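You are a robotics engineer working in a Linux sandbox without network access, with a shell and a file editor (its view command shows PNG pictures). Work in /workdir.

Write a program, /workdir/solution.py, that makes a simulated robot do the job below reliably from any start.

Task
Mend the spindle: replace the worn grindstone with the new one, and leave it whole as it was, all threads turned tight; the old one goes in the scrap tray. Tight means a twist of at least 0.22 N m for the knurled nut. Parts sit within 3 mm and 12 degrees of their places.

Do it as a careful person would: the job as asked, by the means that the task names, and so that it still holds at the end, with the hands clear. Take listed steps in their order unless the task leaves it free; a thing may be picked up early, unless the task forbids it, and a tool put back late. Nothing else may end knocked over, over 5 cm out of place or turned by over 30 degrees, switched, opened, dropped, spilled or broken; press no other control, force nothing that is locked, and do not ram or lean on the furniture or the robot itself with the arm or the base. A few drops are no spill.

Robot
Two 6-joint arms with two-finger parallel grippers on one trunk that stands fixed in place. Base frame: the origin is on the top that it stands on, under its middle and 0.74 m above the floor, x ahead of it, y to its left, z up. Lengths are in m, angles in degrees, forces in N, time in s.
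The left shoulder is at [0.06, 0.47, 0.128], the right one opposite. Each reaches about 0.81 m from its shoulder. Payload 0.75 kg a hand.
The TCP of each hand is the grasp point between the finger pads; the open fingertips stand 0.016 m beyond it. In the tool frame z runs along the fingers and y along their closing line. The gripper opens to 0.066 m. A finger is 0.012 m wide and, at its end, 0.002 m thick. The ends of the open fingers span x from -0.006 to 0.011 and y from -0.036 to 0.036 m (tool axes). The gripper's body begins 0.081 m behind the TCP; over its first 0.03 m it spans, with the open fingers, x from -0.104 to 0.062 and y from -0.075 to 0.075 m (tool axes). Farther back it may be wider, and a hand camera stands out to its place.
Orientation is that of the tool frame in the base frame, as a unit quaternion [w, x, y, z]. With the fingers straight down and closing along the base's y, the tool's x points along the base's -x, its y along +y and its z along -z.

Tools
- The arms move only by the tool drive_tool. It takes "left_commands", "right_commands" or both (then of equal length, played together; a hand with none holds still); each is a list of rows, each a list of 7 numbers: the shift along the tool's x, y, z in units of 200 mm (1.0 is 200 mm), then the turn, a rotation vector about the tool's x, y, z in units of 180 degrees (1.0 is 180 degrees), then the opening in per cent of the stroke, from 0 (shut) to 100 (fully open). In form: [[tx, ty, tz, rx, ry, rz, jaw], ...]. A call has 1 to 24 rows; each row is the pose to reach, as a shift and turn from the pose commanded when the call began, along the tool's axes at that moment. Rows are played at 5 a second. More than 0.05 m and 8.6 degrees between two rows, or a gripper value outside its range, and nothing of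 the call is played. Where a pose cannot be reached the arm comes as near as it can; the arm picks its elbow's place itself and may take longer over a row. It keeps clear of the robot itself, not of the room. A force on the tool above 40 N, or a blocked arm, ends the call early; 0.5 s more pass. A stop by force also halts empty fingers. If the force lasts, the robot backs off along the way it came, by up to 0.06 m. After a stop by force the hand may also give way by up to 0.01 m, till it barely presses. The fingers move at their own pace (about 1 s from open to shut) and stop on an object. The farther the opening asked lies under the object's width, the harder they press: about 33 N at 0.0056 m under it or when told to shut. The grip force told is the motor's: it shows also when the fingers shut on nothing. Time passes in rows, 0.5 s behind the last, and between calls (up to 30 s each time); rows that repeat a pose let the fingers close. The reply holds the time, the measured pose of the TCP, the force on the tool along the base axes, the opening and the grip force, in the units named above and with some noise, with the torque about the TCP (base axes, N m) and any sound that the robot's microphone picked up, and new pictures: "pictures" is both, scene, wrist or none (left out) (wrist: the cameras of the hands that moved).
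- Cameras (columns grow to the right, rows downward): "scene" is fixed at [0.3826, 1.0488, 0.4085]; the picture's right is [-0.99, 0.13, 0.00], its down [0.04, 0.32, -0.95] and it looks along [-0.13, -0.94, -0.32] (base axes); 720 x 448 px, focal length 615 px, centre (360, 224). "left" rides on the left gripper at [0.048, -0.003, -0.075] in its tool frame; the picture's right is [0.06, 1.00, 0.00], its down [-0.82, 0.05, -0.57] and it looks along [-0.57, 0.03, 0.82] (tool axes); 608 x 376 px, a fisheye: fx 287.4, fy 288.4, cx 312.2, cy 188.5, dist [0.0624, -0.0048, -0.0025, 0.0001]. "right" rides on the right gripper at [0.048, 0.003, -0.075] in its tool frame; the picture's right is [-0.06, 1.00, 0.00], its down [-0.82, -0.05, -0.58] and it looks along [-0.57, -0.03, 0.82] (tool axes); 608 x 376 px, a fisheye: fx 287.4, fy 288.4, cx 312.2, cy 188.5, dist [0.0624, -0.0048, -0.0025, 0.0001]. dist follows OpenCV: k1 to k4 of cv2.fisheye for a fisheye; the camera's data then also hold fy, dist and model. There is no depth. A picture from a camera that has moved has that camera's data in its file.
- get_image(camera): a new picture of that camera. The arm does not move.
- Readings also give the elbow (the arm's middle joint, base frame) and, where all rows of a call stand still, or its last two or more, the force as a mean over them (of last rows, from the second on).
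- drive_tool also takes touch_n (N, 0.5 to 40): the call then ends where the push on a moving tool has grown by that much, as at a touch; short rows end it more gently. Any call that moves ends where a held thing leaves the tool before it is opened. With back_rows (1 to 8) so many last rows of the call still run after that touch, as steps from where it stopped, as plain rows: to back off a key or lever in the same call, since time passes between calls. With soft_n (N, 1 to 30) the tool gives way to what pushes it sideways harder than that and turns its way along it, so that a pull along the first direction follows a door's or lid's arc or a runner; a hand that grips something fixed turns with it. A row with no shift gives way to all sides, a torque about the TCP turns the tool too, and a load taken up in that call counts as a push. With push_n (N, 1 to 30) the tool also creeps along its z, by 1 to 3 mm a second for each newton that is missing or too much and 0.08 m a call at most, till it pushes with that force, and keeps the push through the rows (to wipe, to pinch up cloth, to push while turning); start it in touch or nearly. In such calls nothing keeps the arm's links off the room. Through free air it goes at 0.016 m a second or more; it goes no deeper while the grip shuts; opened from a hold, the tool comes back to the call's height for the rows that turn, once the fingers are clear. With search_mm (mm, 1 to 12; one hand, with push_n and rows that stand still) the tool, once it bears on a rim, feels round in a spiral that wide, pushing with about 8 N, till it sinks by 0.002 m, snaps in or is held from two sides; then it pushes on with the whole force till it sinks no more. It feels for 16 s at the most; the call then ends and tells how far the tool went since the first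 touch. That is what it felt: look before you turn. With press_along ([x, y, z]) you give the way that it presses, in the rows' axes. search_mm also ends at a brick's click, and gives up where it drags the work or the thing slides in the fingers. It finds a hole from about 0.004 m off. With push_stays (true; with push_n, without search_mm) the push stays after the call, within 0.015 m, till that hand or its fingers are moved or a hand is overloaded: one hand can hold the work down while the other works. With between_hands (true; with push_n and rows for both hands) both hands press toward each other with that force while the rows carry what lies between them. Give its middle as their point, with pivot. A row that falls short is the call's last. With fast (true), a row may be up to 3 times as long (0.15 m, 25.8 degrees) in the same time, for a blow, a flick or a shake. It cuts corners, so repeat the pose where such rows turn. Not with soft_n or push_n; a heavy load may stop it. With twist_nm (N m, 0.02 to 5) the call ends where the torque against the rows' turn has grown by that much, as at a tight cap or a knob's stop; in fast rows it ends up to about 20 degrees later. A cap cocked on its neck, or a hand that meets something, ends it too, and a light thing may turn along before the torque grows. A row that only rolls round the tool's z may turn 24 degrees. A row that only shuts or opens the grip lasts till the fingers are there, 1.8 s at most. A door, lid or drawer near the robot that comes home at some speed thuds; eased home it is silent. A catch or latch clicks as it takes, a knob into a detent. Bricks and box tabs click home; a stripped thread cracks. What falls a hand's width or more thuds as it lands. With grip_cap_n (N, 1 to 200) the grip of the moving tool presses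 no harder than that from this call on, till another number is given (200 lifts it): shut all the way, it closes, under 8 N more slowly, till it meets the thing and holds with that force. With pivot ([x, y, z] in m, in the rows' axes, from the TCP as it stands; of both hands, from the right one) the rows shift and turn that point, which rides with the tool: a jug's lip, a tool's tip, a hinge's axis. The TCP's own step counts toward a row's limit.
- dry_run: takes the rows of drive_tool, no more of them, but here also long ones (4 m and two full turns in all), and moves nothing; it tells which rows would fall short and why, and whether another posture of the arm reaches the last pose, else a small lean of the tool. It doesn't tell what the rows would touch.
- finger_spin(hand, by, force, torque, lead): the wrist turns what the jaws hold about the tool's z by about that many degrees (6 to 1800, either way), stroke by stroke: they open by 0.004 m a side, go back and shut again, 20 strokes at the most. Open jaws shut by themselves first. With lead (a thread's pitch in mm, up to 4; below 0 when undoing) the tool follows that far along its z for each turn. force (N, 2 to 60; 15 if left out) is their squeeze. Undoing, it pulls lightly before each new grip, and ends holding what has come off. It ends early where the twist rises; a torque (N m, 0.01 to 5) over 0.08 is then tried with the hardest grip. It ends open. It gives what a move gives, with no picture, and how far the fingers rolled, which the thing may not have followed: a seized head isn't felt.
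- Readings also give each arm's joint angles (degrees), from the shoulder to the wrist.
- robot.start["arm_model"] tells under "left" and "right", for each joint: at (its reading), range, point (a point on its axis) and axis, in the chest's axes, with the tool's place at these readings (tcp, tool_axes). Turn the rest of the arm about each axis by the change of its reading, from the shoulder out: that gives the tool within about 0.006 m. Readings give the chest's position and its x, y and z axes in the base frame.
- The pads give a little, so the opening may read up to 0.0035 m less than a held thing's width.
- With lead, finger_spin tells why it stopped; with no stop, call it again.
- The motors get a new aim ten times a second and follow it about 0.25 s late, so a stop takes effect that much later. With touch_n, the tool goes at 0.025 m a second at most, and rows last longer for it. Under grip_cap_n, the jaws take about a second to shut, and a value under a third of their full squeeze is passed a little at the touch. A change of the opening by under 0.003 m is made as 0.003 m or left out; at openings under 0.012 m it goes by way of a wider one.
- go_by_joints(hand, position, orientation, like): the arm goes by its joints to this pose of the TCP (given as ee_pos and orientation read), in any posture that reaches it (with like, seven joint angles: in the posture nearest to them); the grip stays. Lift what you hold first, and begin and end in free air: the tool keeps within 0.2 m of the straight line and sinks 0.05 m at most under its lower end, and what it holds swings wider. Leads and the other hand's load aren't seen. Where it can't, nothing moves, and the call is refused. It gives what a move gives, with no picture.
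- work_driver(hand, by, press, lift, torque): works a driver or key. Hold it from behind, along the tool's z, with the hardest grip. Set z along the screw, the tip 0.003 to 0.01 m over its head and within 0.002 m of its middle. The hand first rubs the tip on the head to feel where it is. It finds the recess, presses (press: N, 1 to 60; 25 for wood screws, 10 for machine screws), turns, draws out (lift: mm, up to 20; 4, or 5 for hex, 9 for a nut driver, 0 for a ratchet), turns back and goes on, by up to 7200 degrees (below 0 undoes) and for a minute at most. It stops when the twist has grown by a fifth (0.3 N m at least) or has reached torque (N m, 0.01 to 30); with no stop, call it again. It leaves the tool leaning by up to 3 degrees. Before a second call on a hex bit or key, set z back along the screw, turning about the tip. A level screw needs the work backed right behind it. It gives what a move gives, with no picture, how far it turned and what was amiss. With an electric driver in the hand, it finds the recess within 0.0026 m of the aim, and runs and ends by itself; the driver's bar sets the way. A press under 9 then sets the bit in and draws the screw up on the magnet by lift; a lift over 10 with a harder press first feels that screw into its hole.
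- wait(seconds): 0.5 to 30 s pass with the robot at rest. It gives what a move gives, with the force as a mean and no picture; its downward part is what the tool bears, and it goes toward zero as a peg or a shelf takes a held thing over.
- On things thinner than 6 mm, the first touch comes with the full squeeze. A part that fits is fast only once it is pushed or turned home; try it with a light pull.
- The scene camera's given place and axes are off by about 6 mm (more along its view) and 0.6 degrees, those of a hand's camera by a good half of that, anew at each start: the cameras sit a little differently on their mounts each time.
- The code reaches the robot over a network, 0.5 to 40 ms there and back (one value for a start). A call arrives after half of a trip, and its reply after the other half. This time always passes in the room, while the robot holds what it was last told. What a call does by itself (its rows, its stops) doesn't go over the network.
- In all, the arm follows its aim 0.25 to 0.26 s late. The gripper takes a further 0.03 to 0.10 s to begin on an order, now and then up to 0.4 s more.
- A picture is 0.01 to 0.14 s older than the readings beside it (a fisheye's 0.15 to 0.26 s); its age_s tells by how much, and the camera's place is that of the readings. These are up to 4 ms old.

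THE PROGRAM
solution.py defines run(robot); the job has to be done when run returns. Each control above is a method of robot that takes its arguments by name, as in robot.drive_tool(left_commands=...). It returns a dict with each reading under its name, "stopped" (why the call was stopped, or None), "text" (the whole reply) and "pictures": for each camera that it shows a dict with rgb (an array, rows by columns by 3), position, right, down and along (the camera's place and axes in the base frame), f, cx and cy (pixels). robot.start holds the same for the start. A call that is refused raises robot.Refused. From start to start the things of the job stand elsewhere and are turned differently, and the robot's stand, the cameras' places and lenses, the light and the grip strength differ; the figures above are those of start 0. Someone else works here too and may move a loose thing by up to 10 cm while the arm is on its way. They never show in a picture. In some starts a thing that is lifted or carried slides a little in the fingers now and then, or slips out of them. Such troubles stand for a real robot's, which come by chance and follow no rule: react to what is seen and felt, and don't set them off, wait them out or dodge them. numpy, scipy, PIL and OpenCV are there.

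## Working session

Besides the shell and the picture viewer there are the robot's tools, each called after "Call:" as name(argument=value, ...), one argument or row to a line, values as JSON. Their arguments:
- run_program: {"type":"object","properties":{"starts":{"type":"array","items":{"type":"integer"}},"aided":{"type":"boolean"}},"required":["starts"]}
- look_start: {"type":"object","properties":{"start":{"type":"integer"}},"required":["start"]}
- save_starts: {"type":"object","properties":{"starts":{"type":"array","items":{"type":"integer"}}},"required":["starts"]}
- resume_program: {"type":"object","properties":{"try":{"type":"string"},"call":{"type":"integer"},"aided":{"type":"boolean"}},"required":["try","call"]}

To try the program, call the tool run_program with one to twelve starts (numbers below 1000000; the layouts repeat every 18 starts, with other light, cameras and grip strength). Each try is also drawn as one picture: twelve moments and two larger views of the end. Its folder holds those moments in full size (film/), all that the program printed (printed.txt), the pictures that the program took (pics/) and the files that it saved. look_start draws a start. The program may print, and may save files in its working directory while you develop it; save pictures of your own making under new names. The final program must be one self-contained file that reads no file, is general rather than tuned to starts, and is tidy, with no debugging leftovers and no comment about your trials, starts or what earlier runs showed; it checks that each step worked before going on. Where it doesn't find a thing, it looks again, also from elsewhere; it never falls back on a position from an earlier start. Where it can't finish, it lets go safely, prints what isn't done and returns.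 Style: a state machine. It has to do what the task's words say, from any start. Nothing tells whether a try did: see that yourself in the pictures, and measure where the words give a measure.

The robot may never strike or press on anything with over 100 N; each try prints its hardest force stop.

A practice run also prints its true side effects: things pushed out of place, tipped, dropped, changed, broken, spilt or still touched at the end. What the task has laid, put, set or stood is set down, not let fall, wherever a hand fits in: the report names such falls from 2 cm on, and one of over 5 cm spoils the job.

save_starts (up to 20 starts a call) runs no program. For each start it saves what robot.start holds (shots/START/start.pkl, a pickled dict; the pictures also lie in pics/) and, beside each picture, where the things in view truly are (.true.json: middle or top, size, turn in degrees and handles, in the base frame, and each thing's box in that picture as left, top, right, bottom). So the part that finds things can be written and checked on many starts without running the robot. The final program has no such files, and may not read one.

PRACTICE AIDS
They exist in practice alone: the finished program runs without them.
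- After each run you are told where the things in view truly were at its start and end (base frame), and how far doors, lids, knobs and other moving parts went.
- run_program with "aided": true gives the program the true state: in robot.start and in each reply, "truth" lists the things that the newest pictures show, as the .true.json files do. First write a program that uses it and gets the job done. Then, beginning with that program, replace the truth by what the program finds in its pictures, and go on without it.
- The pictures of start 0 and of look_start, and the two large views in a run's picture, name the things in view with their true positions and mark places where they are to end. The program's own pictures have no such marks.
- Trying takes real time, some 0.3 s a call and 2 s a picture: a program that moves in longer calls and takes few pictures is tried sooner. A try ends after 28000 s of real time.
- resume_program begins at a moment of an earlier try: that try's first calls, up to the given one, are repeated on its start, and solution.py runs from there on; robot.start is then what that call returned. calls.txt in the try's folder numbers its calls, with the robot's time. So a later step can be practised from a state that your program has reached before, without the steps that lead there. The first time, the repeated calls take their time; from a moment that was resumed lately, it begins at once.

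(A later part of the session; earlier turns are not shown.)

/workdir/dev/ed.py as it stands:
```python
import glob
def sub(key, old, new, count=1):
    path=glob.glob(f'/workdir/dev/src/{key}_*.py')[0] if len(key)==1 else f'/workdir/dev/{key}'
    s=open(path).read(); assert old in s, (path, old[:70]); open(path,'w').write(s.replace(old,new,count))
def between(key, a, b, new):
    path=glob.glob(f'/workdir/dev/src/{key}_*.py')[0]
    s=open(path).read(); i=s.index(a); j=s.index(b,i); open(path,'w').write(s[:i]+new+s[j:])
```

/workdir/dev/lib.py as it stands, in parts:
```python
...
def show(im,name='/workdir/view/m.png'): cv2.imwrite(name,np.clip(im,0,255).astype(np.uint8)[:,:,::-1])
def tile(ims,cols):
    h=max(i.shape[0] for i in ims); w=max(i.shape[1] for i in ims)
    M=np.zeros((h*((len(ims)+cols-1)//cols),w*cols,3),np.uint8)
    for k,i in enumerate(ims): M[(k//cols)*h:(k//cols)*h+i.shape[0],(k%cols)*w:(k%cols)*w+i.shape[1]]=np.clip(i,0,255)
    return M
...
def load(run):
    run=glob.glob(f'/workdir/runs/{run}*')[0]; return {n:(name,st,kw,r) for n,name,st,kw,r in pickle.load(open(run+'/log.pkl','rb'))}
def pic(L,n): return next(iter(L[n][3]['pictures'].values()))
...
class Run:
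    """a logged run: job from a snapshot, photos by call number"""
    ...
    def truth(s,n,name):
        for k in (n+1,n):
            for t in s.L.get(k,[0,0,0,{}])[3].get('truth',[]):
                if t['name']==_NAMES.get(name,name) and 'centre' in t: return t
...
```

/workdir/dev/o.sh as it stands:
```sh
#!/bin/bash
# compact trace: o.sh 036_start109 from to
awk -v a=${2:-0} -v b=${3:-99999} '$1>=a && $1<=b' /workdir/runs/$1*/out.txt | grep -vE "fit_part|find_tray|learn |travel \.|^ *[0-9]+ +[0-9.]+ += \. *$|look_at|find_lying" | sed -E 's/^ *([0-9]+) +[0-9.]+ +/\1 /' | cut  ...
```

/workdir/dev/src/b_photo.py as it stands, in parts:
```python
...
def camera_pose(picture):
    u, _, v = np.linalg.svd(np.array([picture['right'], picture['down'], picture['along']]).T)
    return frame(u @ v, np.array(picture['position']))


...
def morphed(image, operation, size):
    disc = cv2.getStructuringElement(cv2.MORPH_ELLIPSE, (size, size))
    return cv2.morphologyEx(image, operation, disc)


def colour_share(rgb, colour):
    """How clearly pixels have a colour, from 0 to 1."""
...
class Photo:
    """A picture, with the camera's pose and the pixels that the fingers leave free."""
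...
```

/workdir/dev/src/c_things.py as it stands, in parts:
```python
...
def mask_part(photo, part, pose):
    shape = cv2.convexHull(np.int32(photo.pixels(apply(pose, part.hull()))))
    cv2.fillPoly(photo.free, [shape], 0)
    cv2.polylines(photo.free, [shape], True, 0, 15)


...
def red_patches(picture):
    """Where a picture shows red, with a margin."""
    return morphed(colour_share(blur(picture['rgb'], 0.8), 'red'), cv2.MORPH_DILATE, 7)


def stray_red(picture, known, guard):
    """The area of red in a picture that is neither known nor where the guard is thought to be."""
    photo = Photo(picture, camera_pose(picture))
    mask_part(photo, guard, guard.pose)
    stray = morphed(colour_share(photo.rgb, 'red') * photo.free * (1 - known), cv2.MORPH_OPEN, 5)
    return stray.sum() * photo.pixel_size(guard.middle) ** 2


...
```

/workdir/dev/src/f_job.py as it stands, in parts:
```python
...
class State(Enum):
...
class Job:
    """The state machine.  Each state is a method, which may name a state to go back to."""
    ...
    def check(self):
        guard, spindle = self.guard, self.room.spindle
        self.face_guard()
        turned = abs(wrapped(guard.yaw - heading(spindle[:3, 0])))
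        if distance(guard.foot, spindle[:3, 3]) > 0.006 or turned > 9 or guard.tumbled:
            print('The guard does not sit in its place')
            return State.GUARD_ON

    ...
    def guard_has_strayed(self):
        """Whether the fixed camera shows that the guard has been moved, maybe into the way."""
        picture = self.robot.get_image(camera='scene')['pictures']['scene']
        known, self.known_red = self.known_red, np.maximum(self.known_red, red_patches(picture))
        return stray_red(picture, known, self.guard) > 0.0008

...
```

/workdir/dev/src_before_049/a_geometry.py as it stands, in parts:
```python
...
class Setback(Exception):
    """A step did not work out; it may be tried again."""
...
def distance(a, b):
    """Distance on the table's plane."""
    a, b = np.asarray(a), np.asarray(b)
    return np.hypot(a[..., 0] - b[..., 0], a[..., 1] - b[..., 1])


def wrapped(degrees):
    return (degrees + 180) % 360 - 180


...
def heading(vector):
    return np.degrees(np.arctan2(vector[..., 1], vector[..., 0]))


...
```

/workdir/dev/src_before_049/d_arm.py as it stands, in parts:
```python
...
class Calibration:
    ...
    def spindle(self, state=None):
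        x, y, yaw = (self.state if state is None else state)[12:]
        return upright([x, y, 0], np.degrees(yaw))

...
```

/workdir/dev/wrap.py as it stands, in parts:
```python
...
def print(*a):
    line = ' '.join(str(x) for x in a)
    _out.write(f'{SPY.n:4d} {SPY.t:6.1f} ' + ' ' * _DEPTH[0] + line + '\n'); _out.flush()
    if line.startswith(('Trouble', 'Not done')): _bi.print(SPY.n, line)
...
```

```bash
cd /workdir; dev/o.sh 049_start240 590 1100 170 | grep -vE "settle|lower|comes_up" | head -120
```

```text
591 spot . guard (142.0,102.8,8.5) 0.12 = True (141.8,102.5,8.2) err(-8.2,2.5,-3.8) tilt 0 yaw 93.0
591 choose_grip guard spindle = (left, 0.048, (145.8,102.5,144.9) y-0/l10) 
591 take_hold left guard (145.8,102.5,144.9) y-0/l10 0.048
593 track . guard = True (146.8,103.3,14.0) err(-3.2,3.3,2.0) tilt 0 yaw 93.0
606 track . guard = True (146.2,103.5,14.2) err(-3.8,3.5,2.2) tilt 0 yaw 93.0
614 check_hold left guard = . hold (-21.6,-0.4,133.9) w 0.0252 tip 0.8 err(-2.7,2.3,3.3) tilt 0 yaw 93.0
614 = True w 0.0252 hold (-21.6,-0.4,133.9)
615 ** stopped: stopped in row 10 (left hand): the held thing left the tool; the commanded pose is now the measured one heard: pop
615 Trouble while trying to fit the guard: the left arm did not get there: stopped in row 10 (left hand): the held thing left the tool; the commanded pose is now the meas
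615 recover 
617 guard_on 
617 seek guard
617 put guard (148.0,102.4,12.0)@93 = None tilt 0 to 0 mid (148.0,102.4,79.5) true (162.0,99.0,95.0) tilt 24
619 track . guard = False (148.0,102.4,12.0) err(-14.0,3.4,-5.0) tilt 24 yaw 91.0
629 examine guard (160.6,102.7,96.1)
634 put guard (131.8,102.7,31.3)@10 = None tilt 23 to -2 mid (158.4,102.0,93.4) true (162.0,99.0,95.0) tilt 24
634 = True 
634 bring guard spindle
634 take guard spindle
634 face_guard 
634 choose_grip guard spindle = (left, 0.066, (186.8,101.2,157.4) y-1/l13) 
634 take_hold left guard (186.8,101.2,157.4) y-1/l13 0.066
637 track . guard = True (131.8,101.6,34.2) tilt 23 to 1 mid (158.7,101.9,96.1) true (162.0,99.0,95.0) tilt 24
641 track . guard = True (131.2,101.9,34.5) tilt 24 to 1 mid (158.2,102.1,96.4) true (162.0,99.0,95.0) tilt 24
651 check_hold left guard = . hold (27.0,0.6,132.1) w 0.0252 tip 23.7 err(-31.1,2.9,18.4) tilt 24 yaw 91.0
651 = True w 0.0252 hold (27.0,0.6,132.1)
653 check_hold left guard = . hold (26.2,0.2,132.6) w 0.0252 tip 23.2 err(-30.8,2.8,17.5) tilt 23 yaw 91.0
653 = left 
653 park left spindle
653 choose_spot left spindle = (300.0,199.9,0.1)@0 
655 check_hold left guard = . hold (27.1,0.2,132.4) w 0.0252 tip 1.4 err(-7.9,3.8,2.6) tilt 1 yaw 83.0
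655 set_down left (300.0,199.9,0.1)@0
664 put guard (302.8,199.3,1.7)@-0 = None tilt 0 to 117 mid (302.8,199.3,69.2) true (308.0,197.0,68.0) tilt 1
666 let_go left table = None 
666 take guard spindle
666 seek guard
669 examine guard (300.3,199.6,68.8)
673 put guard (300.6,201.0,0.5)@0 = None tilt 1 to -130 mid (300.6,201.0,68.0) true (307.0,197.0,68.0) tilt 0
673 = True 
673 face_guard 
675 spot . guard (300.6,201.0,0.5) 0.12 = True (300.0,200.0,1.8) err(-7.0,3.0,1.8) tilt 0 yaw 83.0
675 choose_grip guard spindle = (left, 0.048, (304.0,200.0,138.5) y-0/l10) 
675 take_hold left guard (304.0,200.0,138.5) y-0/l10 0.048
678 spot . guard (300.0,200.0,1.8) 0.12 = True (300.8,200.4,0.7) err(-6.2,3.4,0.7) tilt 0 yaw 83.0
682 spot . guard (300.8,200.4,0.7) 0.03 = True (300.4,200.2,0.2) err(-6.6,3.2,0.2) tilt 0 yaw 83.0
690 check_hold left guard = . hold (-19.2,-0.5,132.6) w 0.0249 tip 0.9 err(-5.8,2.4,2.2) tilt 1 yaw 83.0
690 = True w 0.0249 hold (-19.2,-0.5,132.6)
691 = left 
691 fit_on left
693 check_hold left guard = . hold (-19.7,-0.6,132.4) w 0.0249 tip 1.8 err(0.0,2.6,4.0) tilt 1 yaw 83.0
693 slide_on left (151.4,103.3,149.1) y1/l10
739 ** stopped: None heard: snap
740 press left (151.4,103.3,149.1) y1/l10 35 = True miss (-0.0,-0.0,-0.3) F [10.8, 14.7, 16.6, 16.5, 17.4, 20.3, 20.3, 5.8]
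740 = True 
740 = True 
740 = left 
740 put guard (147.1,101.8,15.0)@90 = None tilt 1 to 128 mid (147.1,101.8,82.5) true (150.0,100.0,80.0) tilt 0
742 let_go left spindle = None 
743 track . guard = True (146.7,103.0,15.4) err(-3.3,3.0,3.4) tilt 0 yaw 83.0
743 check 
743 face_guard 
747 spot . guard (146.7,103.0,15.4) 0.12 = True (141.8,102.8,8.6) err(-8.2,2.8,-3.4) tilt 0 yaw 83.0
747 The guard does not sit in its place
747 = State.GUARD_ON 
747 guard_on 
747 bring guard spindle
747 take guard spindle
747 face_guard 
749 spot . guard (141.8,102.8,8.6) 0.12 = True (141.7,102.7,8.4) err(-8.3,2.7,-3.6) tilt 0 yaw 83.0
749 choose_grip guard spindle = (left, 0.048, (145.7,102.0,145.1) y-10/l10) 
749 take_hold left guard (145.7,102.0,145.1) y-10/l10 0.048
751 track . guard = True (147.1,103.0,14.1) err(-2.9,3.0,2.1) tilt 0 yaw 83.0
755 track . guard = True (146.4,103.3,14.3) err(-3.6,3.3,2.3) tilt 0 yaw 83.0
762 check_hold left guard = . hold (-19.4,-0.5,133.3) w 0.0252 tip 0.7 err(-2.7,2.2,3.5) tilt 0 yaw 83.0
762 = True w 0.0252 hold (-19.4,-0.5,133.3)
763 ** stopped: None heard: pop
763 = left 
763 fit_on left
765 check_hold left guard = . hold (-20.0,-1.5,133.2) w 0.0252 tip 0.9 err(-1.5,3.6,3.3) tilt 1 yaw 89.0
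765 slide_on left (151.0,102.8,150.0) y-4/l10
812 ** stopped: None heard: snap
813 press left (151.0,102.8,150.0) y-4/l10 35 = True miss (0.3,-0.6,-0.6) F [11.4, 13.2, 15.6, 17.7, 19.4, 22.8, 25.8, 4.7]
813 = True 
813 = True 
813 = left 
813 put guard (147.7,101.4,14.8)@90 = None tilt 1 to 139 mid (147.7,101.4,82.3) true (150.0,100.0,80.0) tilt 0
815 let_go left spindle = None 
816 track . guard = True (146.8,102.9,15.6) err(-3.2,2.9,3.6) tilt 0 yaw 89.0
816 check 
816 face_guard 
820 spot . guard (146.8,102.9,15.6) 0.12 = True (141.8,102.8,8.6) err(-8.2,2.8,-3.4) tilt 0 yaw 89.0
820 The guard does not sit in its place
820 = State.GUARD_ON 
820 guard_on 
820 bring guard spindle
820 take guard spindle
820 face_guard 
822 spot . guard (141.8,102.8,8.6) 0.12 = True (141.6,102.7,8.4) err(-8.4,2.7,-3.6) tilt 0 yaw 89.0
822 choose_grip guard spindle = (left, 0.048, (145.7,102.7,145.1) y-0/l10) 
822 take_hold left guard (145.7,102.7,145.1) y-0/l10 0.048
824 track . guard = True (147.2,103.1,13.6) err(-2.8,3.1,1.6) tilt 0 yaw 89.0
828 track . guard = True (146.4,103.3,13.9) err(-3.6,3.3,1.9) tilt 0 yaw 89.0
835 check_hold left guard = . hold (-19.9,0.1,133.5) w 0.0252 tip 0.7 err(-3.0,2.6,3.1) tilt 0 yaw 89.0
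835 = True w 0.0252 hold (-19.9,0.1,133.5)
836 ** stopped: None heard: pop
836 = left 
836 fit_on left
838 check_hold left guard = . hold (-21.0,-0.9,133.4) w 0.0252 tip 1.2 err(-1.3,2.9,3.1) tilt 0 yaw 89.0
838 slide_on left (150.2,103.0,150.4) y0/l10
878 ** stopped: None heard: snap
879 press left (150.2,103.0,150.4) y0/l10 35 = True miss (0.1,0.3,-0.9) F [12.0, 14.8, 9.1, 16.4, 19.1, 21.1, 24.0, -0.2]
879 = True 
879 = True 
879 = left 
879 put guard (148.2,102.1,14.4)@90 = None tilt 1 to 146 mid (148.2,102.1,81.9) true (150.0,100.0,80.0) tilt 0
881 let_go left spindle = None 
882 track . guard = True (146.5,103.4,15.4) err(-3.5,3.4,3.4) tilt 0 yaw 89.0
882 check 
882 face_guard 
886 spot . guard (146.5,103.4,15.4) 0.12 = True (141.7,102.8,8.6) err(-8.3,2.8,-3.4) tilt 0 yaw 89.0
```

```bash
cd /workdir; grep -h stray_red runs/049*/out.txt | sed -E 's/^ *([0-9]+) +[0-9.]+ +stray_red . . guard = /\1 /' | awk '{print $2}' | sort -g | uniq -c | tail -12; grep stray_red runs/049*/out.txt | awk '$8>0.0001' | cut -c1-170; for s in runs/049*; do echo $s $(grep -h "wring" $s/out.txt | awk '{print $NF}'); done
```

```text
      1 0.000194
      1 0.0001956
      1 0.0002124
      1 0.0002148
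      1 0.0002174
      1 0.000229
      1 0.0002299
      1 0.0002434
      1 0.0002455
      1 0.00033
      1 0.0005031
      1 0.0007088
runs/049_start234/out.txt:  61   83.8    stray_red . . guard = 7.778e-06 (259.7,360.0,0.3) err(4.7,1.0,0.3) tilt 0 yaw -135.0
runs/049_start234/out.txt: 173  221.8    stray_red . . guard = 9.346e-06 (259.7,360.0,0.3) err(4.7,1.0,0.3) tilt 0 yaw -135.0
runs/049_start234/out.txt: 210  255.3     stray_red . . guard = 1.098e-05 (259.7,360.0,0.3) err(4.7,1.0,0.3) tilt 0 yaw -135.0
runs/049_start234/out.txt: 244  289.7     stray_red . . guard = 1.026e-05 (259.7,360.0,0.3) err(4.7,1.0,0.3) tilt 0 yaw -135.0
runs/049_start234/out.txt: 285  324.3     stray_red . . guard = 8.036e-06 (259.7,360.0,0.3) err(4.7,1.0,0.3) tilt 0 yaw -135.0
runs/049_start234/out.txt: 330  363.1     stray_red . . guard = 7.478e-06 (259.7,360.0,0.3) err(4.7,1.0,0.3) tilt 0 yaw -135.0
runs/049_start234/out.txt: 345  404.1     stray_red . . guard = 9.012e-06 (259.7,360.0,0.3) err(4.7,1.0,0.3) tilt 0 yaw -135.0
runs/049_start235/out.txt:  58   82.7    stray_red . . guard = 0.0002124 (362.3,199.8,3.2) err(5.3,-0.2,3.2) tilt 0 yaw -141.0
runs/049_start235/out.txt: 164  218.8    stray_red . . guard = 0.000194 (362.3,199.8,3.2) err(5.3,-0.2,3.2) tilt 0 yaw -141.0
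runs/049_start235/out.txt: 201  254.3     stray_red . . guard = 0.0001919 (362.3,199.8,3.2) err(5.3,-0.2,3.2) tilt 0 yaw -141.0
runs/049_start235/out.txt: 239  292.8     stray_red . . guard = 0.0001843 (362.3,199.8,3.2) err(5.3,-0.2,3.2) tilt 0 yaw -141.0
runs/049_start235/out.txt: 283  331.4     stray_red . . guard = 3.798e-05 (362.3,199.8,3.2) err(5.3,-0.2,3.2) tilt 0 yaw -141.0
runs/049_start235/out.txt: 322  367.3     stray_red . . guard = 4.304e-05 (362.3,199.8,3.2) err(5.3,-0.2,3.2) tilt 0 yaw -141.0
runs/049_start235/out.txt: 344  406.9     stray_red . . guard = 0.0001163 (362.3,199.8,3.2) err(5.3,-0.2,3.2) tilt 0 yaw -141.0
runs/049_start236/out.txt:  60   87.7    stray_red . . guard = 2.681e-05 (240.5,360.1,0.5) err(-1.5,-1.9,0.5) tilt 0 yaw -135.0
runs/049_start236/out.txt: 174  234.8    stray_red . . guard = 2.45e-05 (240.5,360.1,0.5) err(-1.5,-1.9,0.5) tilt 0 yaw -135.0
runs/049_start236/out.txt: 202  264.9     stray_red . . guard = 2.218e-05 (240.5,360.1,0.5) err(-1.5,-1.9,0.5) tilt 0 yaw -135.0
runs/049_start236/out.txt: 239  303.3     stray_red . . guard = 0.0002148 (240.5,360.1,0.5) err(-1.5,-1.9,0.5) tilt 0 yaw -135.0
runs/049_start236/out.txt: 242  305.4     stray_red . . guard = 2.416e-05 (240.5,360.1,0.5) err(-1.5,-1.9,0.5) tilt 0 yaw -135.0
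runs/049_start236/out.txt: 284  344.5     stray_red . . guard = 0.00017 (240.5,360.1,0.5) err(-1.5,-1.9,0.5) tilt 0 yaw -135.0
runs/049_start236/out.txt: 319  377.0     stray_red . . guard = 2.559e-05 (240.5,360.1,0.5) err(-1.5,-1.9,0.5) tilt 0 yaw -135.0
runs/049_start237/out.txt:  61   85.9    stray_red . . guard = 0.0005031 (320.1,79.5,2.8) err(4.1,-0.5,2.8) tilt 0 yaw 90.0
runs/049_start237/out.txt: 230  334.2    stray_red . . guard = 7.867e-05 (320.1,79.5,2.8) err(4.1,-0.5,2.8) tilt 0 yaw 90.0
runs/049_start237/out.txt: 258  362.2     stray_red . . guard = 7.505e-05 (320.1,79.5,2.8) err(4.1,-0.5,2.8) tilt 0 yaw 90.0
runs/049_start237/out.txt: 293  407.6     stray_red . . guard = 0.0001174 (320.1,79.5,2.8) err(4.1,-0.5,2.8) tilt 0 yaw 90.0
runs/049_start237/out.txt: 326  442.2     stray_red . . guard = 9.234e-05 (320.1,79.5,2.8) err(4.1,-0.5,2.8) tilt 0 yaw 90.0
runs/049_start237/out.txt: 369  480.5     stray_red . . guard = 5.428e-05 (320.1,79.5,2.8) err(4.1,-0.5,2.8) tilt 0 yaw 90.0
runs/049_start237/out.txt: 409  514.8     stray_red . . guard = 4.082e-05 (320.1,79.5,2.8) err(4.1,-0.5,2.8) tilt 0 yaw 90.0
runs/049_start238/out.txt:  58   83.1    stray_red . . guard = 5.292e-05 (339.6,99.9,2.4) err(4.6,-4.1,2.4) tilt 0 yaw 110.0
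runs/049_start238/out.txt: 197  322.4    stray_red . . guard = 3.181e-05 (339.6,99.9,2.4) err(4.6,-4.1,2.4) tilt 0 yaw 110.0
runs/049_start238/out.txt: 239  380.7    stray_red . . guard = 4.203e-05 (339.6,99.9,2.4) err(4.6,-4.1,2.4) tilt 0 yaw 110.0
runs/049_start238/out.txt: 266  420.7    stray_red . . guard = 3.595e-05 (339.6,99.9,2.4) err(4.6,-4.1,2.4) tilt 0 yaw 110.0
runs/049_start238/out.txt: 300  464.9    stray_red . . guard = 3.511e-05 (339.6,99.9,2.4) err(4.6,-4.1,2.4) tilt 0 yaw 110.0
runs/049_start238/out.txt: 342  524.0    stray_red . . guard = 3.877e-05 (339.6,99.9,2.4) err(4.6,-4.1,2.4) tilt 0 yaw 110.0
runs/049_start238/out.txt: 381  574.9    stray_red . . guard = 3.569e-05 (339.6,99.9,2.4) err(4.6,-4.1,2.4) tilt 0 yaw 110.0
runs/049_start238/out.txt: 409  600.7     stray_red . . guard = 3.488e-05 (339.6,99.9,2.4) err(4.6,-4.1,2.4) tilt 0 yaw 110.0
runs/049_start238/out.txt: 444  643.5     stray_red . . guard = 7.727e-05 (339.6,99.9,2.4) err(4.6,-4.1,2.4) tilt 0 yaw 110.0
runs/049_start238/out.txt: 484  682.0     stray_red . . guard = 3.84e-05 (339.6,99.9,2.4) err(4.6,-4.1,2.4) tilt 0 yaw 110.0
runs/049_start238/out.txt: 526  717.0     stray_red . . guard = 1.602e-06 (339.6,99.9,2.4) err(4.6,-4.1,2.4) tilt 0 yaw 110.0
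runs/049_start238/out.txt: 562  749.0     stray_red . . guard = 0.0002174 (339.6,99.9,2.4) err(4.6,-4.1,2.4) tilt 0 yaw 110.0
runs/049_start239/out.txt:  60   83.9    stray_red . . guard = 5.131e-05 (161.3,339.7,-0.7) err(-6.7,0.7,-0.7) tilt 0 yaw -175.0
runs/049_start239/out.txt: 168  217.2    stray_red . . guard = 5.007e-05 (161.3,339.7,-0.7) err(-6.7,0.7,-0.7) tilt 0 yaw -175.0
runs/049_start239/out.txt: 202  246.8     stray_red . . guard = 5.277e-05 (161.3,339.7,-0.7) err(-6.7,0.7,-0.7) tilt 0 yaw -175.0
runs/049_start239/out.txt: 235  279.5     stray_red . . guard = 5.162e-05 (161.3,339.7,-0.7) err(-6.7,0.7,-0.7) tilt 0 yaw -175.0
runs/049_start239/out.txt: 273  314.4     stray_red . . guard = 0.0007088 (161.3,339.7,-0.7) err(-6.7,0.7,-0.7) tilt 0 yaw -175.0
runs/049_start239/out.txt: 327  359.4     stray_red . . guard = 0.0002455 (161.3,339.7,-0.7) err(-6.7,0.7,-0.7) tilt 0 yaw -175.0
runs/049_start239/out.txt: 363  390.5     stray_red . . guard = 4.671e-05 (161.3,339.7,-0.7) err(-6.7,0.7,-0.7) tilt 0 yaw -175.0
runs/049_start240/out.txt:  59   86.9    stray_red . . guard = 1.93e-05 (318.8,157.5,3.0) err(-4.2,1.5,3.0) tilt 0 yaw 90.0
runs/049_start240/out.txt: 198  313.0    stray_red . . guard = 1.66e-05 (318.8,157.5,3.0) err(-4.2,1.5,3.0) tilt 0 yaw 90.0
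runs/049_start240/out.txt: 226  339.4     stray_red . . guard = 1.648e-05 (318.8,157.5,3.0) err(-4.2,1.5,3.0) tilt 0 yaw 90.0
runs/049_start240/out.txt: 257  378.7     stray_red . . guard = 1.503e-05 (318.8,157.5,3.0) err(-4.2,1.5,3.0) tilt 0 yaw 90.0
runs/049_start240/out.txt: 292  414.9     stray_red . . guard = 1.265e-05 (318.8,157.5,3.0) err(-4.2,1.5,3.0) tilt 0 yaw 90.0
runs/049_start240/out.txt: 341  458.3     stray_red . . guard = 0.0002434 (318.8,157.5,3.0) err(-4.2,1.5,3.0) tilt 0 yaw 90.0
runs/049_start240/out.txt: 383  495.4     stray_red . . guard = 1.266e-05 (318.8,157.5,3.0) err(-4.2,1.5,3.0) tilt 0 yaw 90.0
runs/049_start241/out.txt:  60   84.0    stray_red . . guard = 9.162e-06 (119.8,298.0,-0.1) err(8.8,-1.0,-0.1) tilt 0 yaw -115.0
runs/049_start241/out.txt: 161  217.1    stray_red . . guard = 6.135e-06 (119.8,298.0,-0.1) err(8.8,-1.0,-0.1) tilt 0 yaw -115.0
runs/049_start241/out.txt: 190  246.6     stray_red . . guard = 3.14e-06 (119.8,298.0,-0.1) err(8.8,-1.0,-0.1) tilt 0 yaw -115.0
runs/049_start241/out.txt: 227  284.2     stray_red . . guard = 8.258e-06 (119.8,298.0,-0.1) err(8.8,-1.0,-0.1) tilt 0 yaw -115.0
runs/049_start241/out.txt: 277  329.9     stray_red . . guard = 3.419e-06 (119.8,298.0,-0.1) err(8.8,-1.0,-0.1) tilt 0 yaw -115.0
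runs/049_start241/out.txt: 323  369.7     stray_red . . guard = 3.941e-06 (119.8,298.0,-0.1) err(8.8,-1.0,-0.1) tilt 0 yaw -115.0
runs/049_start242/out.txt:  60   87.5    stray_red . . guard = 0.0001423 (240.6,359.0,-0.5) err(0.6,0.0,-0.5) tilt 0 yaw -135.0
runs/049_start242/out.txt: 170  226.0    stray_red . . guard = 0.0001198 (240.6,359.0,-0.5) err(0.6,0.0,-0.5) tilt 0 yaw -135.0
runs/049_start242/out.txt: 198  256.9     stray_red . . guard = 8.409e-05 (240.6,359.0,-0.5) err(0.6,0.0,-0.5) tilt 0 yaw -135.0
runs/049_start242/out.txt: 231  291.7     stray_red . . guard = 0.0001003 (240.6,359.0,-0.5) err(0.6,0.0,-0.5) tilt 0 yaw -135.0
runs/049_start242/out.txt: 261  324.1     stray_red . . guard = 0.0002299 (240.6,359.0,-0.5) err(0.6,0.0,-0.5) tilt 0 yaw -135.0
runs/049_start242/out.txt: 306  366.2     stray_red . . guard = 0.0001187 (240.6,359.0,-0.5) err(0.6,0.0,-0.5) tilt 0 yaw -135.0
runs/049_start242/out.txt: 348  407.2     stray_red . . guard = 9.462e-05 (240.6,359.0,-0.5) err(0.6,0.0,-0.5) tilt 0 yaw -135.0
runs/049_start243/out.txt:  60   82.2    stray_red . . guard = 2.534e-05 (319.8,59.3,3.5) err(-1.2,1.3,3.5) tilt 0 yaw 137.0
runs/049_start243/out.txt: 205  308.0    stray_red . . guard = 2.422e-05 (319.8,59.3,3.5) err(-1.2,1.3,3.5) tilt 0 yaw 137.0
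runs/049_start243/out.txt: 235  335.7     stray_red . . guard = 2.259e-05 (319.8,59.3,3.5) err(-1.2,1.3,3.5) tilt 0 yaw 137.0
runs/049_start243/out.txt: 266  368.8     stray_red . . guard = 0.00033 (319.8,59.3,3.5) err(-1.2,1.3,3.5) tilt 0 yaw 137.0
runs/049_start243/out.txt: 298  399.8     stray_red . . guard = 1.983e-05 (319.8,59.3,3.5) err(-1.2,1.3,3.5) tilt 0 yaw 137.0
runs/049_start243/out.txt: 350  443.2     stray_red . . guard = 0.000229 (319.8,59.3,3.5) err(-1.2,1.3,3.5) tilt 0 yaw 137.0
runs/049_start243/out.txt: 392  478.3     stray_red . . guard = 1.682e-05 (319.8,59.3,3.5) err(-1.2,1.3,3.5) tilt 0 yaw 137.0
runs/049_start244/out.txt:  59   86.6    stray_red . . guard = 1.55e-05 (240.1,360.0,0.3) err(1.1,0.0,0.3) tilt 0 yaw -135.0
runs/049_start244/out.txt: 174  231.7    stray_red . . guard = 1.257e-05 (240.1,360.0,0.3) err(1.1,0.0,0.3) tilt 0 yaw -135.0
runs/049_start244/out.txt: 202  258.8     stray_red . . guard = 6.101e-06 (240.1,360.0,0.3) err(1.1,0.0,0.3) tilt 0 yaw -135.0
runs/049_start244/out.txt: 234  292.5     stray_red . . guard = 6.177e-06 (240.1,360.0,0.3) err(1.1,0.0,0.3) tilt 0 yaw -135.0
runs/049_start244/out.txt: 280  332.1     stray_red . . guard = 6.229e-06 (240.1,360.0,0.3) err(1.1,0.0,0.3) tilt 0 yaw -135.0
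runs/049_start244/out.txt: 323  369.7     stray_red . . guard = 2.537e-06 (240.1,360.0,0.3) err(1.1,0.0,0.3) tilt 0 yaw -135.0
runs/049_start245/out.txt:  71   96.2    stray_red . . guard = 4.756e-05 (118.3,278.6,-0.1) err(-0.7,1.6,-0.1) tilt 0 yaw -136.0
runs/049_start245/out.txt: 185  238.5    stray_red . . guard = 6.383e-05 (118.3,278.6,-0.1) err(-0.7,1.6,-0.1) tilt 0 yaw -136.0
runs/049_start245/out.txt: 214  267.7     stray_red . . guard = 6.364e-05 (118.3,278.6,-0.1) err(-0.7,1.6,-0.1) tilt 0 yaw -136.0
runs/049_start245/out.txt: 249  305.3     stray_red . . guard = 6.69e-05 (118.3,278.6,-0.1) err(-0.7,1.6,-0.1) tilt 0 yaw -136.0
runs/049_start245/out.txt: 280  333.0     stray_red . . guard = 0.0001956 (118.3,278.6,-0.1) err(-0.7,1.6,-0.1) tilt 0 yaw -136.0
runs/049_start245/out.txt: 319  380.7     stray_red . . guard = 0.0001307 (118.3,278.6,-0.1) err(-0.7,1.6,-0.1) tilt 0 yaw -136.0
runs/049_start245/out.txt: 372  444.1     stray_red . . guard = 4.033e-05 (118.3,278.6,-0.1) err(-0.7,1.6,-0.1) tilt 0 yaw -136.0
runs/049_start245/out.txt: 427  493.4     stray_red . . guard = 1.655e-05 (118.3,278.6,-0.1) err(-0.7,1.6,-0.1) tilt 0 yaw -136.0
runs/049_start245/out.txt: 460  523.4     stray_red . . guard = 6.468e-06 (118.3,278.6,-0.1) err(-0.7,1.6,-0.1) tilt 0 yaw -136.0
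runs/049_start234 0.3634 0.3848
runs/049_start235 0.3241 0.2406 0.4034
runs/049_start236 0.3394 0.4297
runs/049_start237 0.4407
runs/049_start238 0.4014
runs/049_start239 0.3873
runs/049_start240 0.4056
runs/049_start241 0.4101
runs/049_start242 0.392
runs/049_start243 0.3967
runs/049_start244 0.3788 0.2799 0.3905
runs/049_start245 0.2622 0.4524
```

```bash
cd /workdir/dev; cat > t_yaw.py <<'E'
from lib import *
for d in sorted(glob.glob('/workdir/runs/04[3679]_start*')):
    R=Run(d.split('/')[-1],'leave'); j=R.job
    n=[n for n,(name,st,kw,r) in R.L.items() if name=='get_image' and 'check' in st]
    if not n: continue
    t=R.truth(n[-1],'guard'); 
    T0=[t for k in R.L for t in R.L[k][3].get('truth',[]) if t['name']=='wheel guard' and 'centre' in t][0]
    sy=heading(j.room.spindle[:3,0])
    print(R.name[-3:],R.L[n[-1]][2]['camera'][0],len(n),f"true {wrapped(t['yaw']-T0['yaw']):.0f} seen {wrapped(j.guard.yaw-sy):.0f} sp {wrapped(sy-T0['yaw']):.0f} d {distance(j.guard.foot,j.room.spindle[:3,3])*1e3:.1f}",end=' | ')
E
python3 t_yaw.py; echo; cd ..; dev/o.sh 049_start245 590 700 170 | grep -vE "settle|lower|comes_up" | head -60
```

```text
147 l 1 true 1 seen 1 sp -1 d 0.6 | 148 l 1 true 2 seen 3 sp -1 d 0.7 | 150 l 1 true 0 seen -0 sp 0 d 5.3 | 153 l 1 true -2 seen -1 sp 0 d 0.4 | 155 l 2 true -6 seen -4 sp 0 d 0.3 | 156 l 1 true 1 seen -3 sp 1 d 1.5 | 157 r 5 true -8 seen -4 sp 0 d 2.7 | 158 l 1 true 3 seen 1 sp 0 d 3.5 | 159 l 1 true 3 seen 3 sp 0 d 0.1 | 160 l 1 true -1 seen -0 sp 0 d 1.6 | 161 r 1 true 0 seen 1 sp 1 d 5.8 | 173 l 2 true -6 seen -4 sp 0 d 0.3 | 186 l 1 true -3 seen -1 sp 0 d 3.5 | 187 l 1 true -2 seen -3 sp 0 d 2.4 | 188 l 1 true -1 seen -5 sp 0 d 2.6 | 189 l 1 true -1 seen -0 sp 0 d 0.5 | 190 l 1 true 0 seen -3 sp 0 d 1.1 | 191 l 2 true -2 seen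 -1 sp 0 d 0.4 | 192 l 2 true -1 seen -2 sp 1 d 1.2 | 193 r 2 true 2 seen 1 sp 0 d 4.6 | 194 l 1 true 0 seen -0 sp 0 d 2.0 | 195 l 1 true -1 seen -0 sp 0 d 0.7 | 196 l 1 true 0 seen -2 sp -0 d 0.7 | 197 r 1 true -1 seen 0 sp 2 d 2.7 | 198 l 1 true -1 seen -2 sp -0 d 1.3 | 199 l 2 true -1 seen -1 sp 0 d 0.9 | 200 l 1 true -1 seen -3 sp -0 d 1.0 | 201 l 1 true 2 seen 1 sp -1 d 0.5 | 202 l 1 true 4 seen 3 sp -0 d 1.0 | 203 l 2 true 0 seen -2 sp 1 d 1.0 | 204 l 1 true -1 seen -1 sp -0 d 3.3 | 207 l 1 true 1 seen 2 sp 0 d 0.2 | 209 l 2 true 2 seen 2 sp 0 d 0.3 | 211 r 2 true 2 seen 2 sp 0 d 2.9 | 213 l 1 true 2 seen 2 sp 0 d 0.6 | 215 r 1 true 4 seen 5 sp 1 d 0.1 | 234 l 1 true 0 seen -0 sp 0 d 1.2 | 235 l 2 true -1 seen -1 sp 0 d 1.5 | 236 l 2 true -1 seen -1 sp -0 d 2.2 | 237 l 1 true 3 seen 1 sp -1 d 1.5 | 238 l 1 true 2 seen 3 sp -0 d 0.7 | 239 l 2 true -1 seen -2 sp 1 d 0.9 | 240 l 6 true 1 seen -0 sp 0 d 1.7 | 241 l 1 true 0 seen -3 sp -0 d 2.2 | 242 l 1 true -1 seen -3 sp 0 d 2.3 | 243 l 1 true -1 seen -1 sp -0 d 0.2 | 244 l 1 true -1 seen -2 sp 0 d 0.6 | 245 l 2 true -8 seen -7 sp 0 d 0.4 | 
595 wring left 0.38 = 0.4524 
597 guard_on 
597 bring guard spindle
597 take guard spindle
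597 face_guard 
600 spot . guard (118.3,278.6,-0.1) 0.12 = True (117.7,280.9,-2.8) err(-1.3,3.9,-2.8) tilt 0 yaw -136.0
600 choose_grip guard spindle = (left, 0.048, (120.2,278.8,133.8) y-40/l5) 
600 take_hold left guard (120.2,278.8,133.8) y-40/l5 0.048
602 spot . guard (117.7,280.9,-2.8) 0.12 = True (117.4,279.7,-2.2) err(-1.6,2.7,-2.2) tilt 0 yaw -136.0
606 spot . guard (117.4,279.7,-2.2) 0.03 = True (117.9,280.0,-1.5) err(-1.1,3.0,-1.5) tilt 0 yaw -136.0
613 check_hold left guard = . hold (-10.6,-0.2,135.8) w 0.0251 tip 0.9 err(-1.3,2.0,-0.5) tilt 0 yaw -136.0
613 = True w 0.0251 hold (-10.6,-0.2,135.8)
614 = left 
614 fit_on left
616 check_hold left guard = . hold (-9.8,0.3,136.2) w 0.0248 tip 0.7 err(-0.7,2.6,2.9) tilt 0 yaw -141.0
616 slide_on left (177.7,107.3,151.5) y-41/l4
664 ** stopped: None heard: snap
665 press left (177.7,107.3,151.5) y-41/l4 35 = True miss (0.3,-0.2,-0.6) F [10.0, 12.2, 14.4, 16.9, 19.2, 20.3, 21.9, 4.0]
665 = True 
665 = True 
665 = left 
665 put guard (177.3,107.1,14.4)@-134 = None tilt 1 to 120 mid (177.3,107.1,81.9) true (177.0,106.0,80.0) tilt 0
667 let_go left spindle = None 
668 track . guard = True (175.9,109.2,16.1) err(-1.1,3.2,4.1) tilt 0 yaw -143.0
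668 check 
668 face_guard 
672 spot . guard (175.9,109.2,16.1) 0.12 = True (175.9,109.3,12.5) err(-1.1,3.3,0.5) tilt 0 yaw -143.0
674 spot . guard (175.9,109.3,12.5) 0.12 = True (174.5,108.4,12.1) err(-2.5,2.4,0.1) tilt 0 yaw -143.0
674 leave 
674 recover 
```

```bash
cd /workdir; python3 - <<'E'
import sys; sys.path.insert(0,'/workdir/dev')
from ed import *
sub('f','''        turned = abs(wrapped(guard.yaw - heading(spindle[:3, 0])))
        if distance(guard.foot, spindle[:3, 3]) > 0.006 or turned > 9 or guard.tumbled:''','''        turned = abs(wrapped(guard.yaw - heading(spindle[:3, 0]))) > 7 + self.setbacks[State.CHECK]
        if turned or guard.tumbled or distance(guard.foot, spindle[:3, 3]) > 0.015:''')
E
cd dev; cat > t_stray.py <<'E'
from lib import *
ims=[]; res={0.05:[],0.1:[]}
for d in sorted(glob.glob('/workdir/runs/049_start*')):
    R=Run(d.split('/')[-1],'nut_off'); g=R.job.guard; foot=g.foot.copy()
    first=red_patches(pickle.load(open(d+'/start.pkl','rb'))['pictures']['scene']); known=first
    for n,(name,st,kw,r) in R.L.items():
        if name=='get_image' and kw['camera']=='scene':
            p=pic(R.L,n); g.foot=foot; v=stray_red(p,known,g)
            if v>0.0003:
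                ph=Photo(p,camera_pose(p)); mask_part(ph,g,g.pose)
                s=morphed(colour_share(ph.rgb,'red')*ph.free*(1-known),cv2.MORPH_OPEN,5)
                im=p['rgb'].astype(np.float32).copy(); im[s>0.15]=(0,255,0); im[(ph.free==0)&(morphed(ph.free,cv2.MORPH_DILATE,3)>0)]=(0,0,255)
                ims.append(im); print(d[-3:],n,v)
            known=np.maximum(known,red_patches(p))
            for m in res:
                for a in range(0,360,45):
                    g.foot=foot+m*np.array([np.cos(np.radians(a)),np.sin(np.radians(a)),0]); res[m].append(stray_red(p,first,g))
for m,v in res.items(): print(m,[round(np.mean(np.array(v)>t),2) for t in (0.0005,0.0008,0.001,0.0015)])
show(tile(ims,2))
E
python3 t_stray.py
```

```text
237 61 0.0005031175660413746
239 273 0.0007087732835182359
243 266 0.0003300094553614564
0.05 [np.float64(0.75), np.float64(0.64), np.float64(0.6), np.float64(0.49)]
0.1 [np.float64(0.98), np.float64(0.96), np.float64(0.95), np.float64(0.9)]
```

View /workdir/view/m.png

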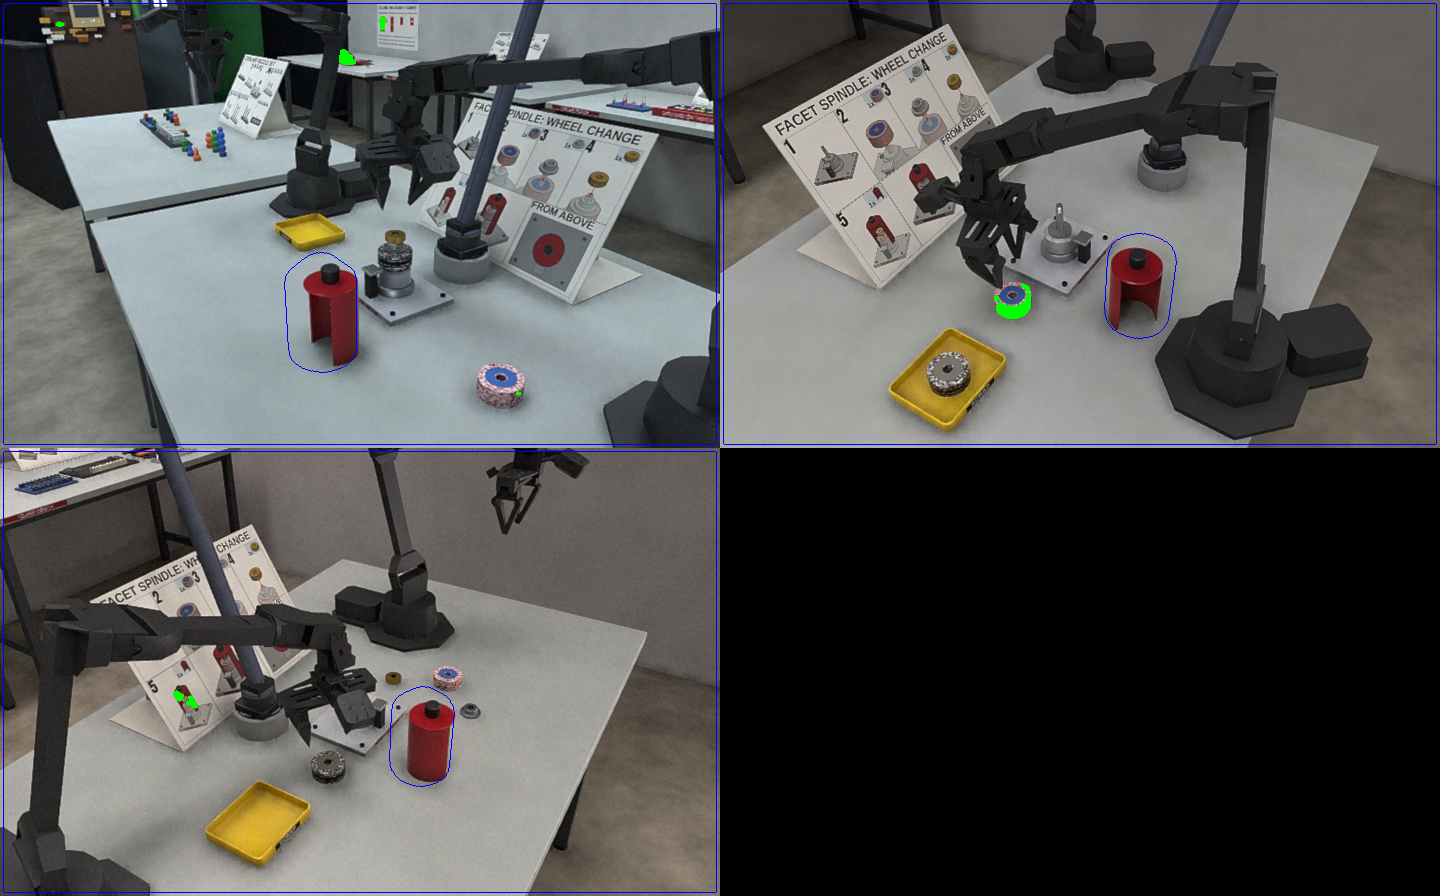

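```bash
cd /workdir; sed -i 's/self.guard) > 0.0008/self.guard) > 0.001/' dev/src/f_job.py; cat > dev/x10.py <<'E'


# experiment: the parked guard is believed 8 cm off; a force stop is faked with a load in hand
_strayed, _hold, _X = Job.guard_has_strayed, Job.check_hold, {}
def _rng(job):
    if 'rng' not in _X:
        _X['rng'] = np.random.default_rng(int(job.robot.start['pictures']['scene']['rgb'].sum()))
        _X['k'], _X['m'], _X['n'], _X['h'] = _X['rng'].integers(1, 8), _X['rng'].integers(4, 18), 0, 0
    return _X['rng']
def _guard_has_strayed(self):
    rng = _rng(self); _X['n'] += 1
    if _X['n'] == _X['k']:
        a = rng.uniform(0, 6.28); self.guard.foot = self.guard.foot + 0.09 * np.array([np.cos(a), np.sin(a), 0])
        self.known_red = red_patches(self.robot.start['pictures']['scene']); print('INJECT shift', a)
    return _strayed(self)
def _check_hold(self, arm, part):
    _rng(self); photo = _hold(self, arm, part)
    if arm.load:
        _X['h'] += 2
        if _X['h'] in (_X['m'], _X['m'] + 1):
            arm.reading = dict(arm.reading, stopped='the force on the tool passed its limit'); print('INJECT force')
            raise Setback('injected force stop')
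    return photo
Job.guard_has_strayed, Job.check_hold = _guard_has_strayed, _check_hold
E
dev/build.sh dev dev/x10.py
```

```text
2289 solution.py
```

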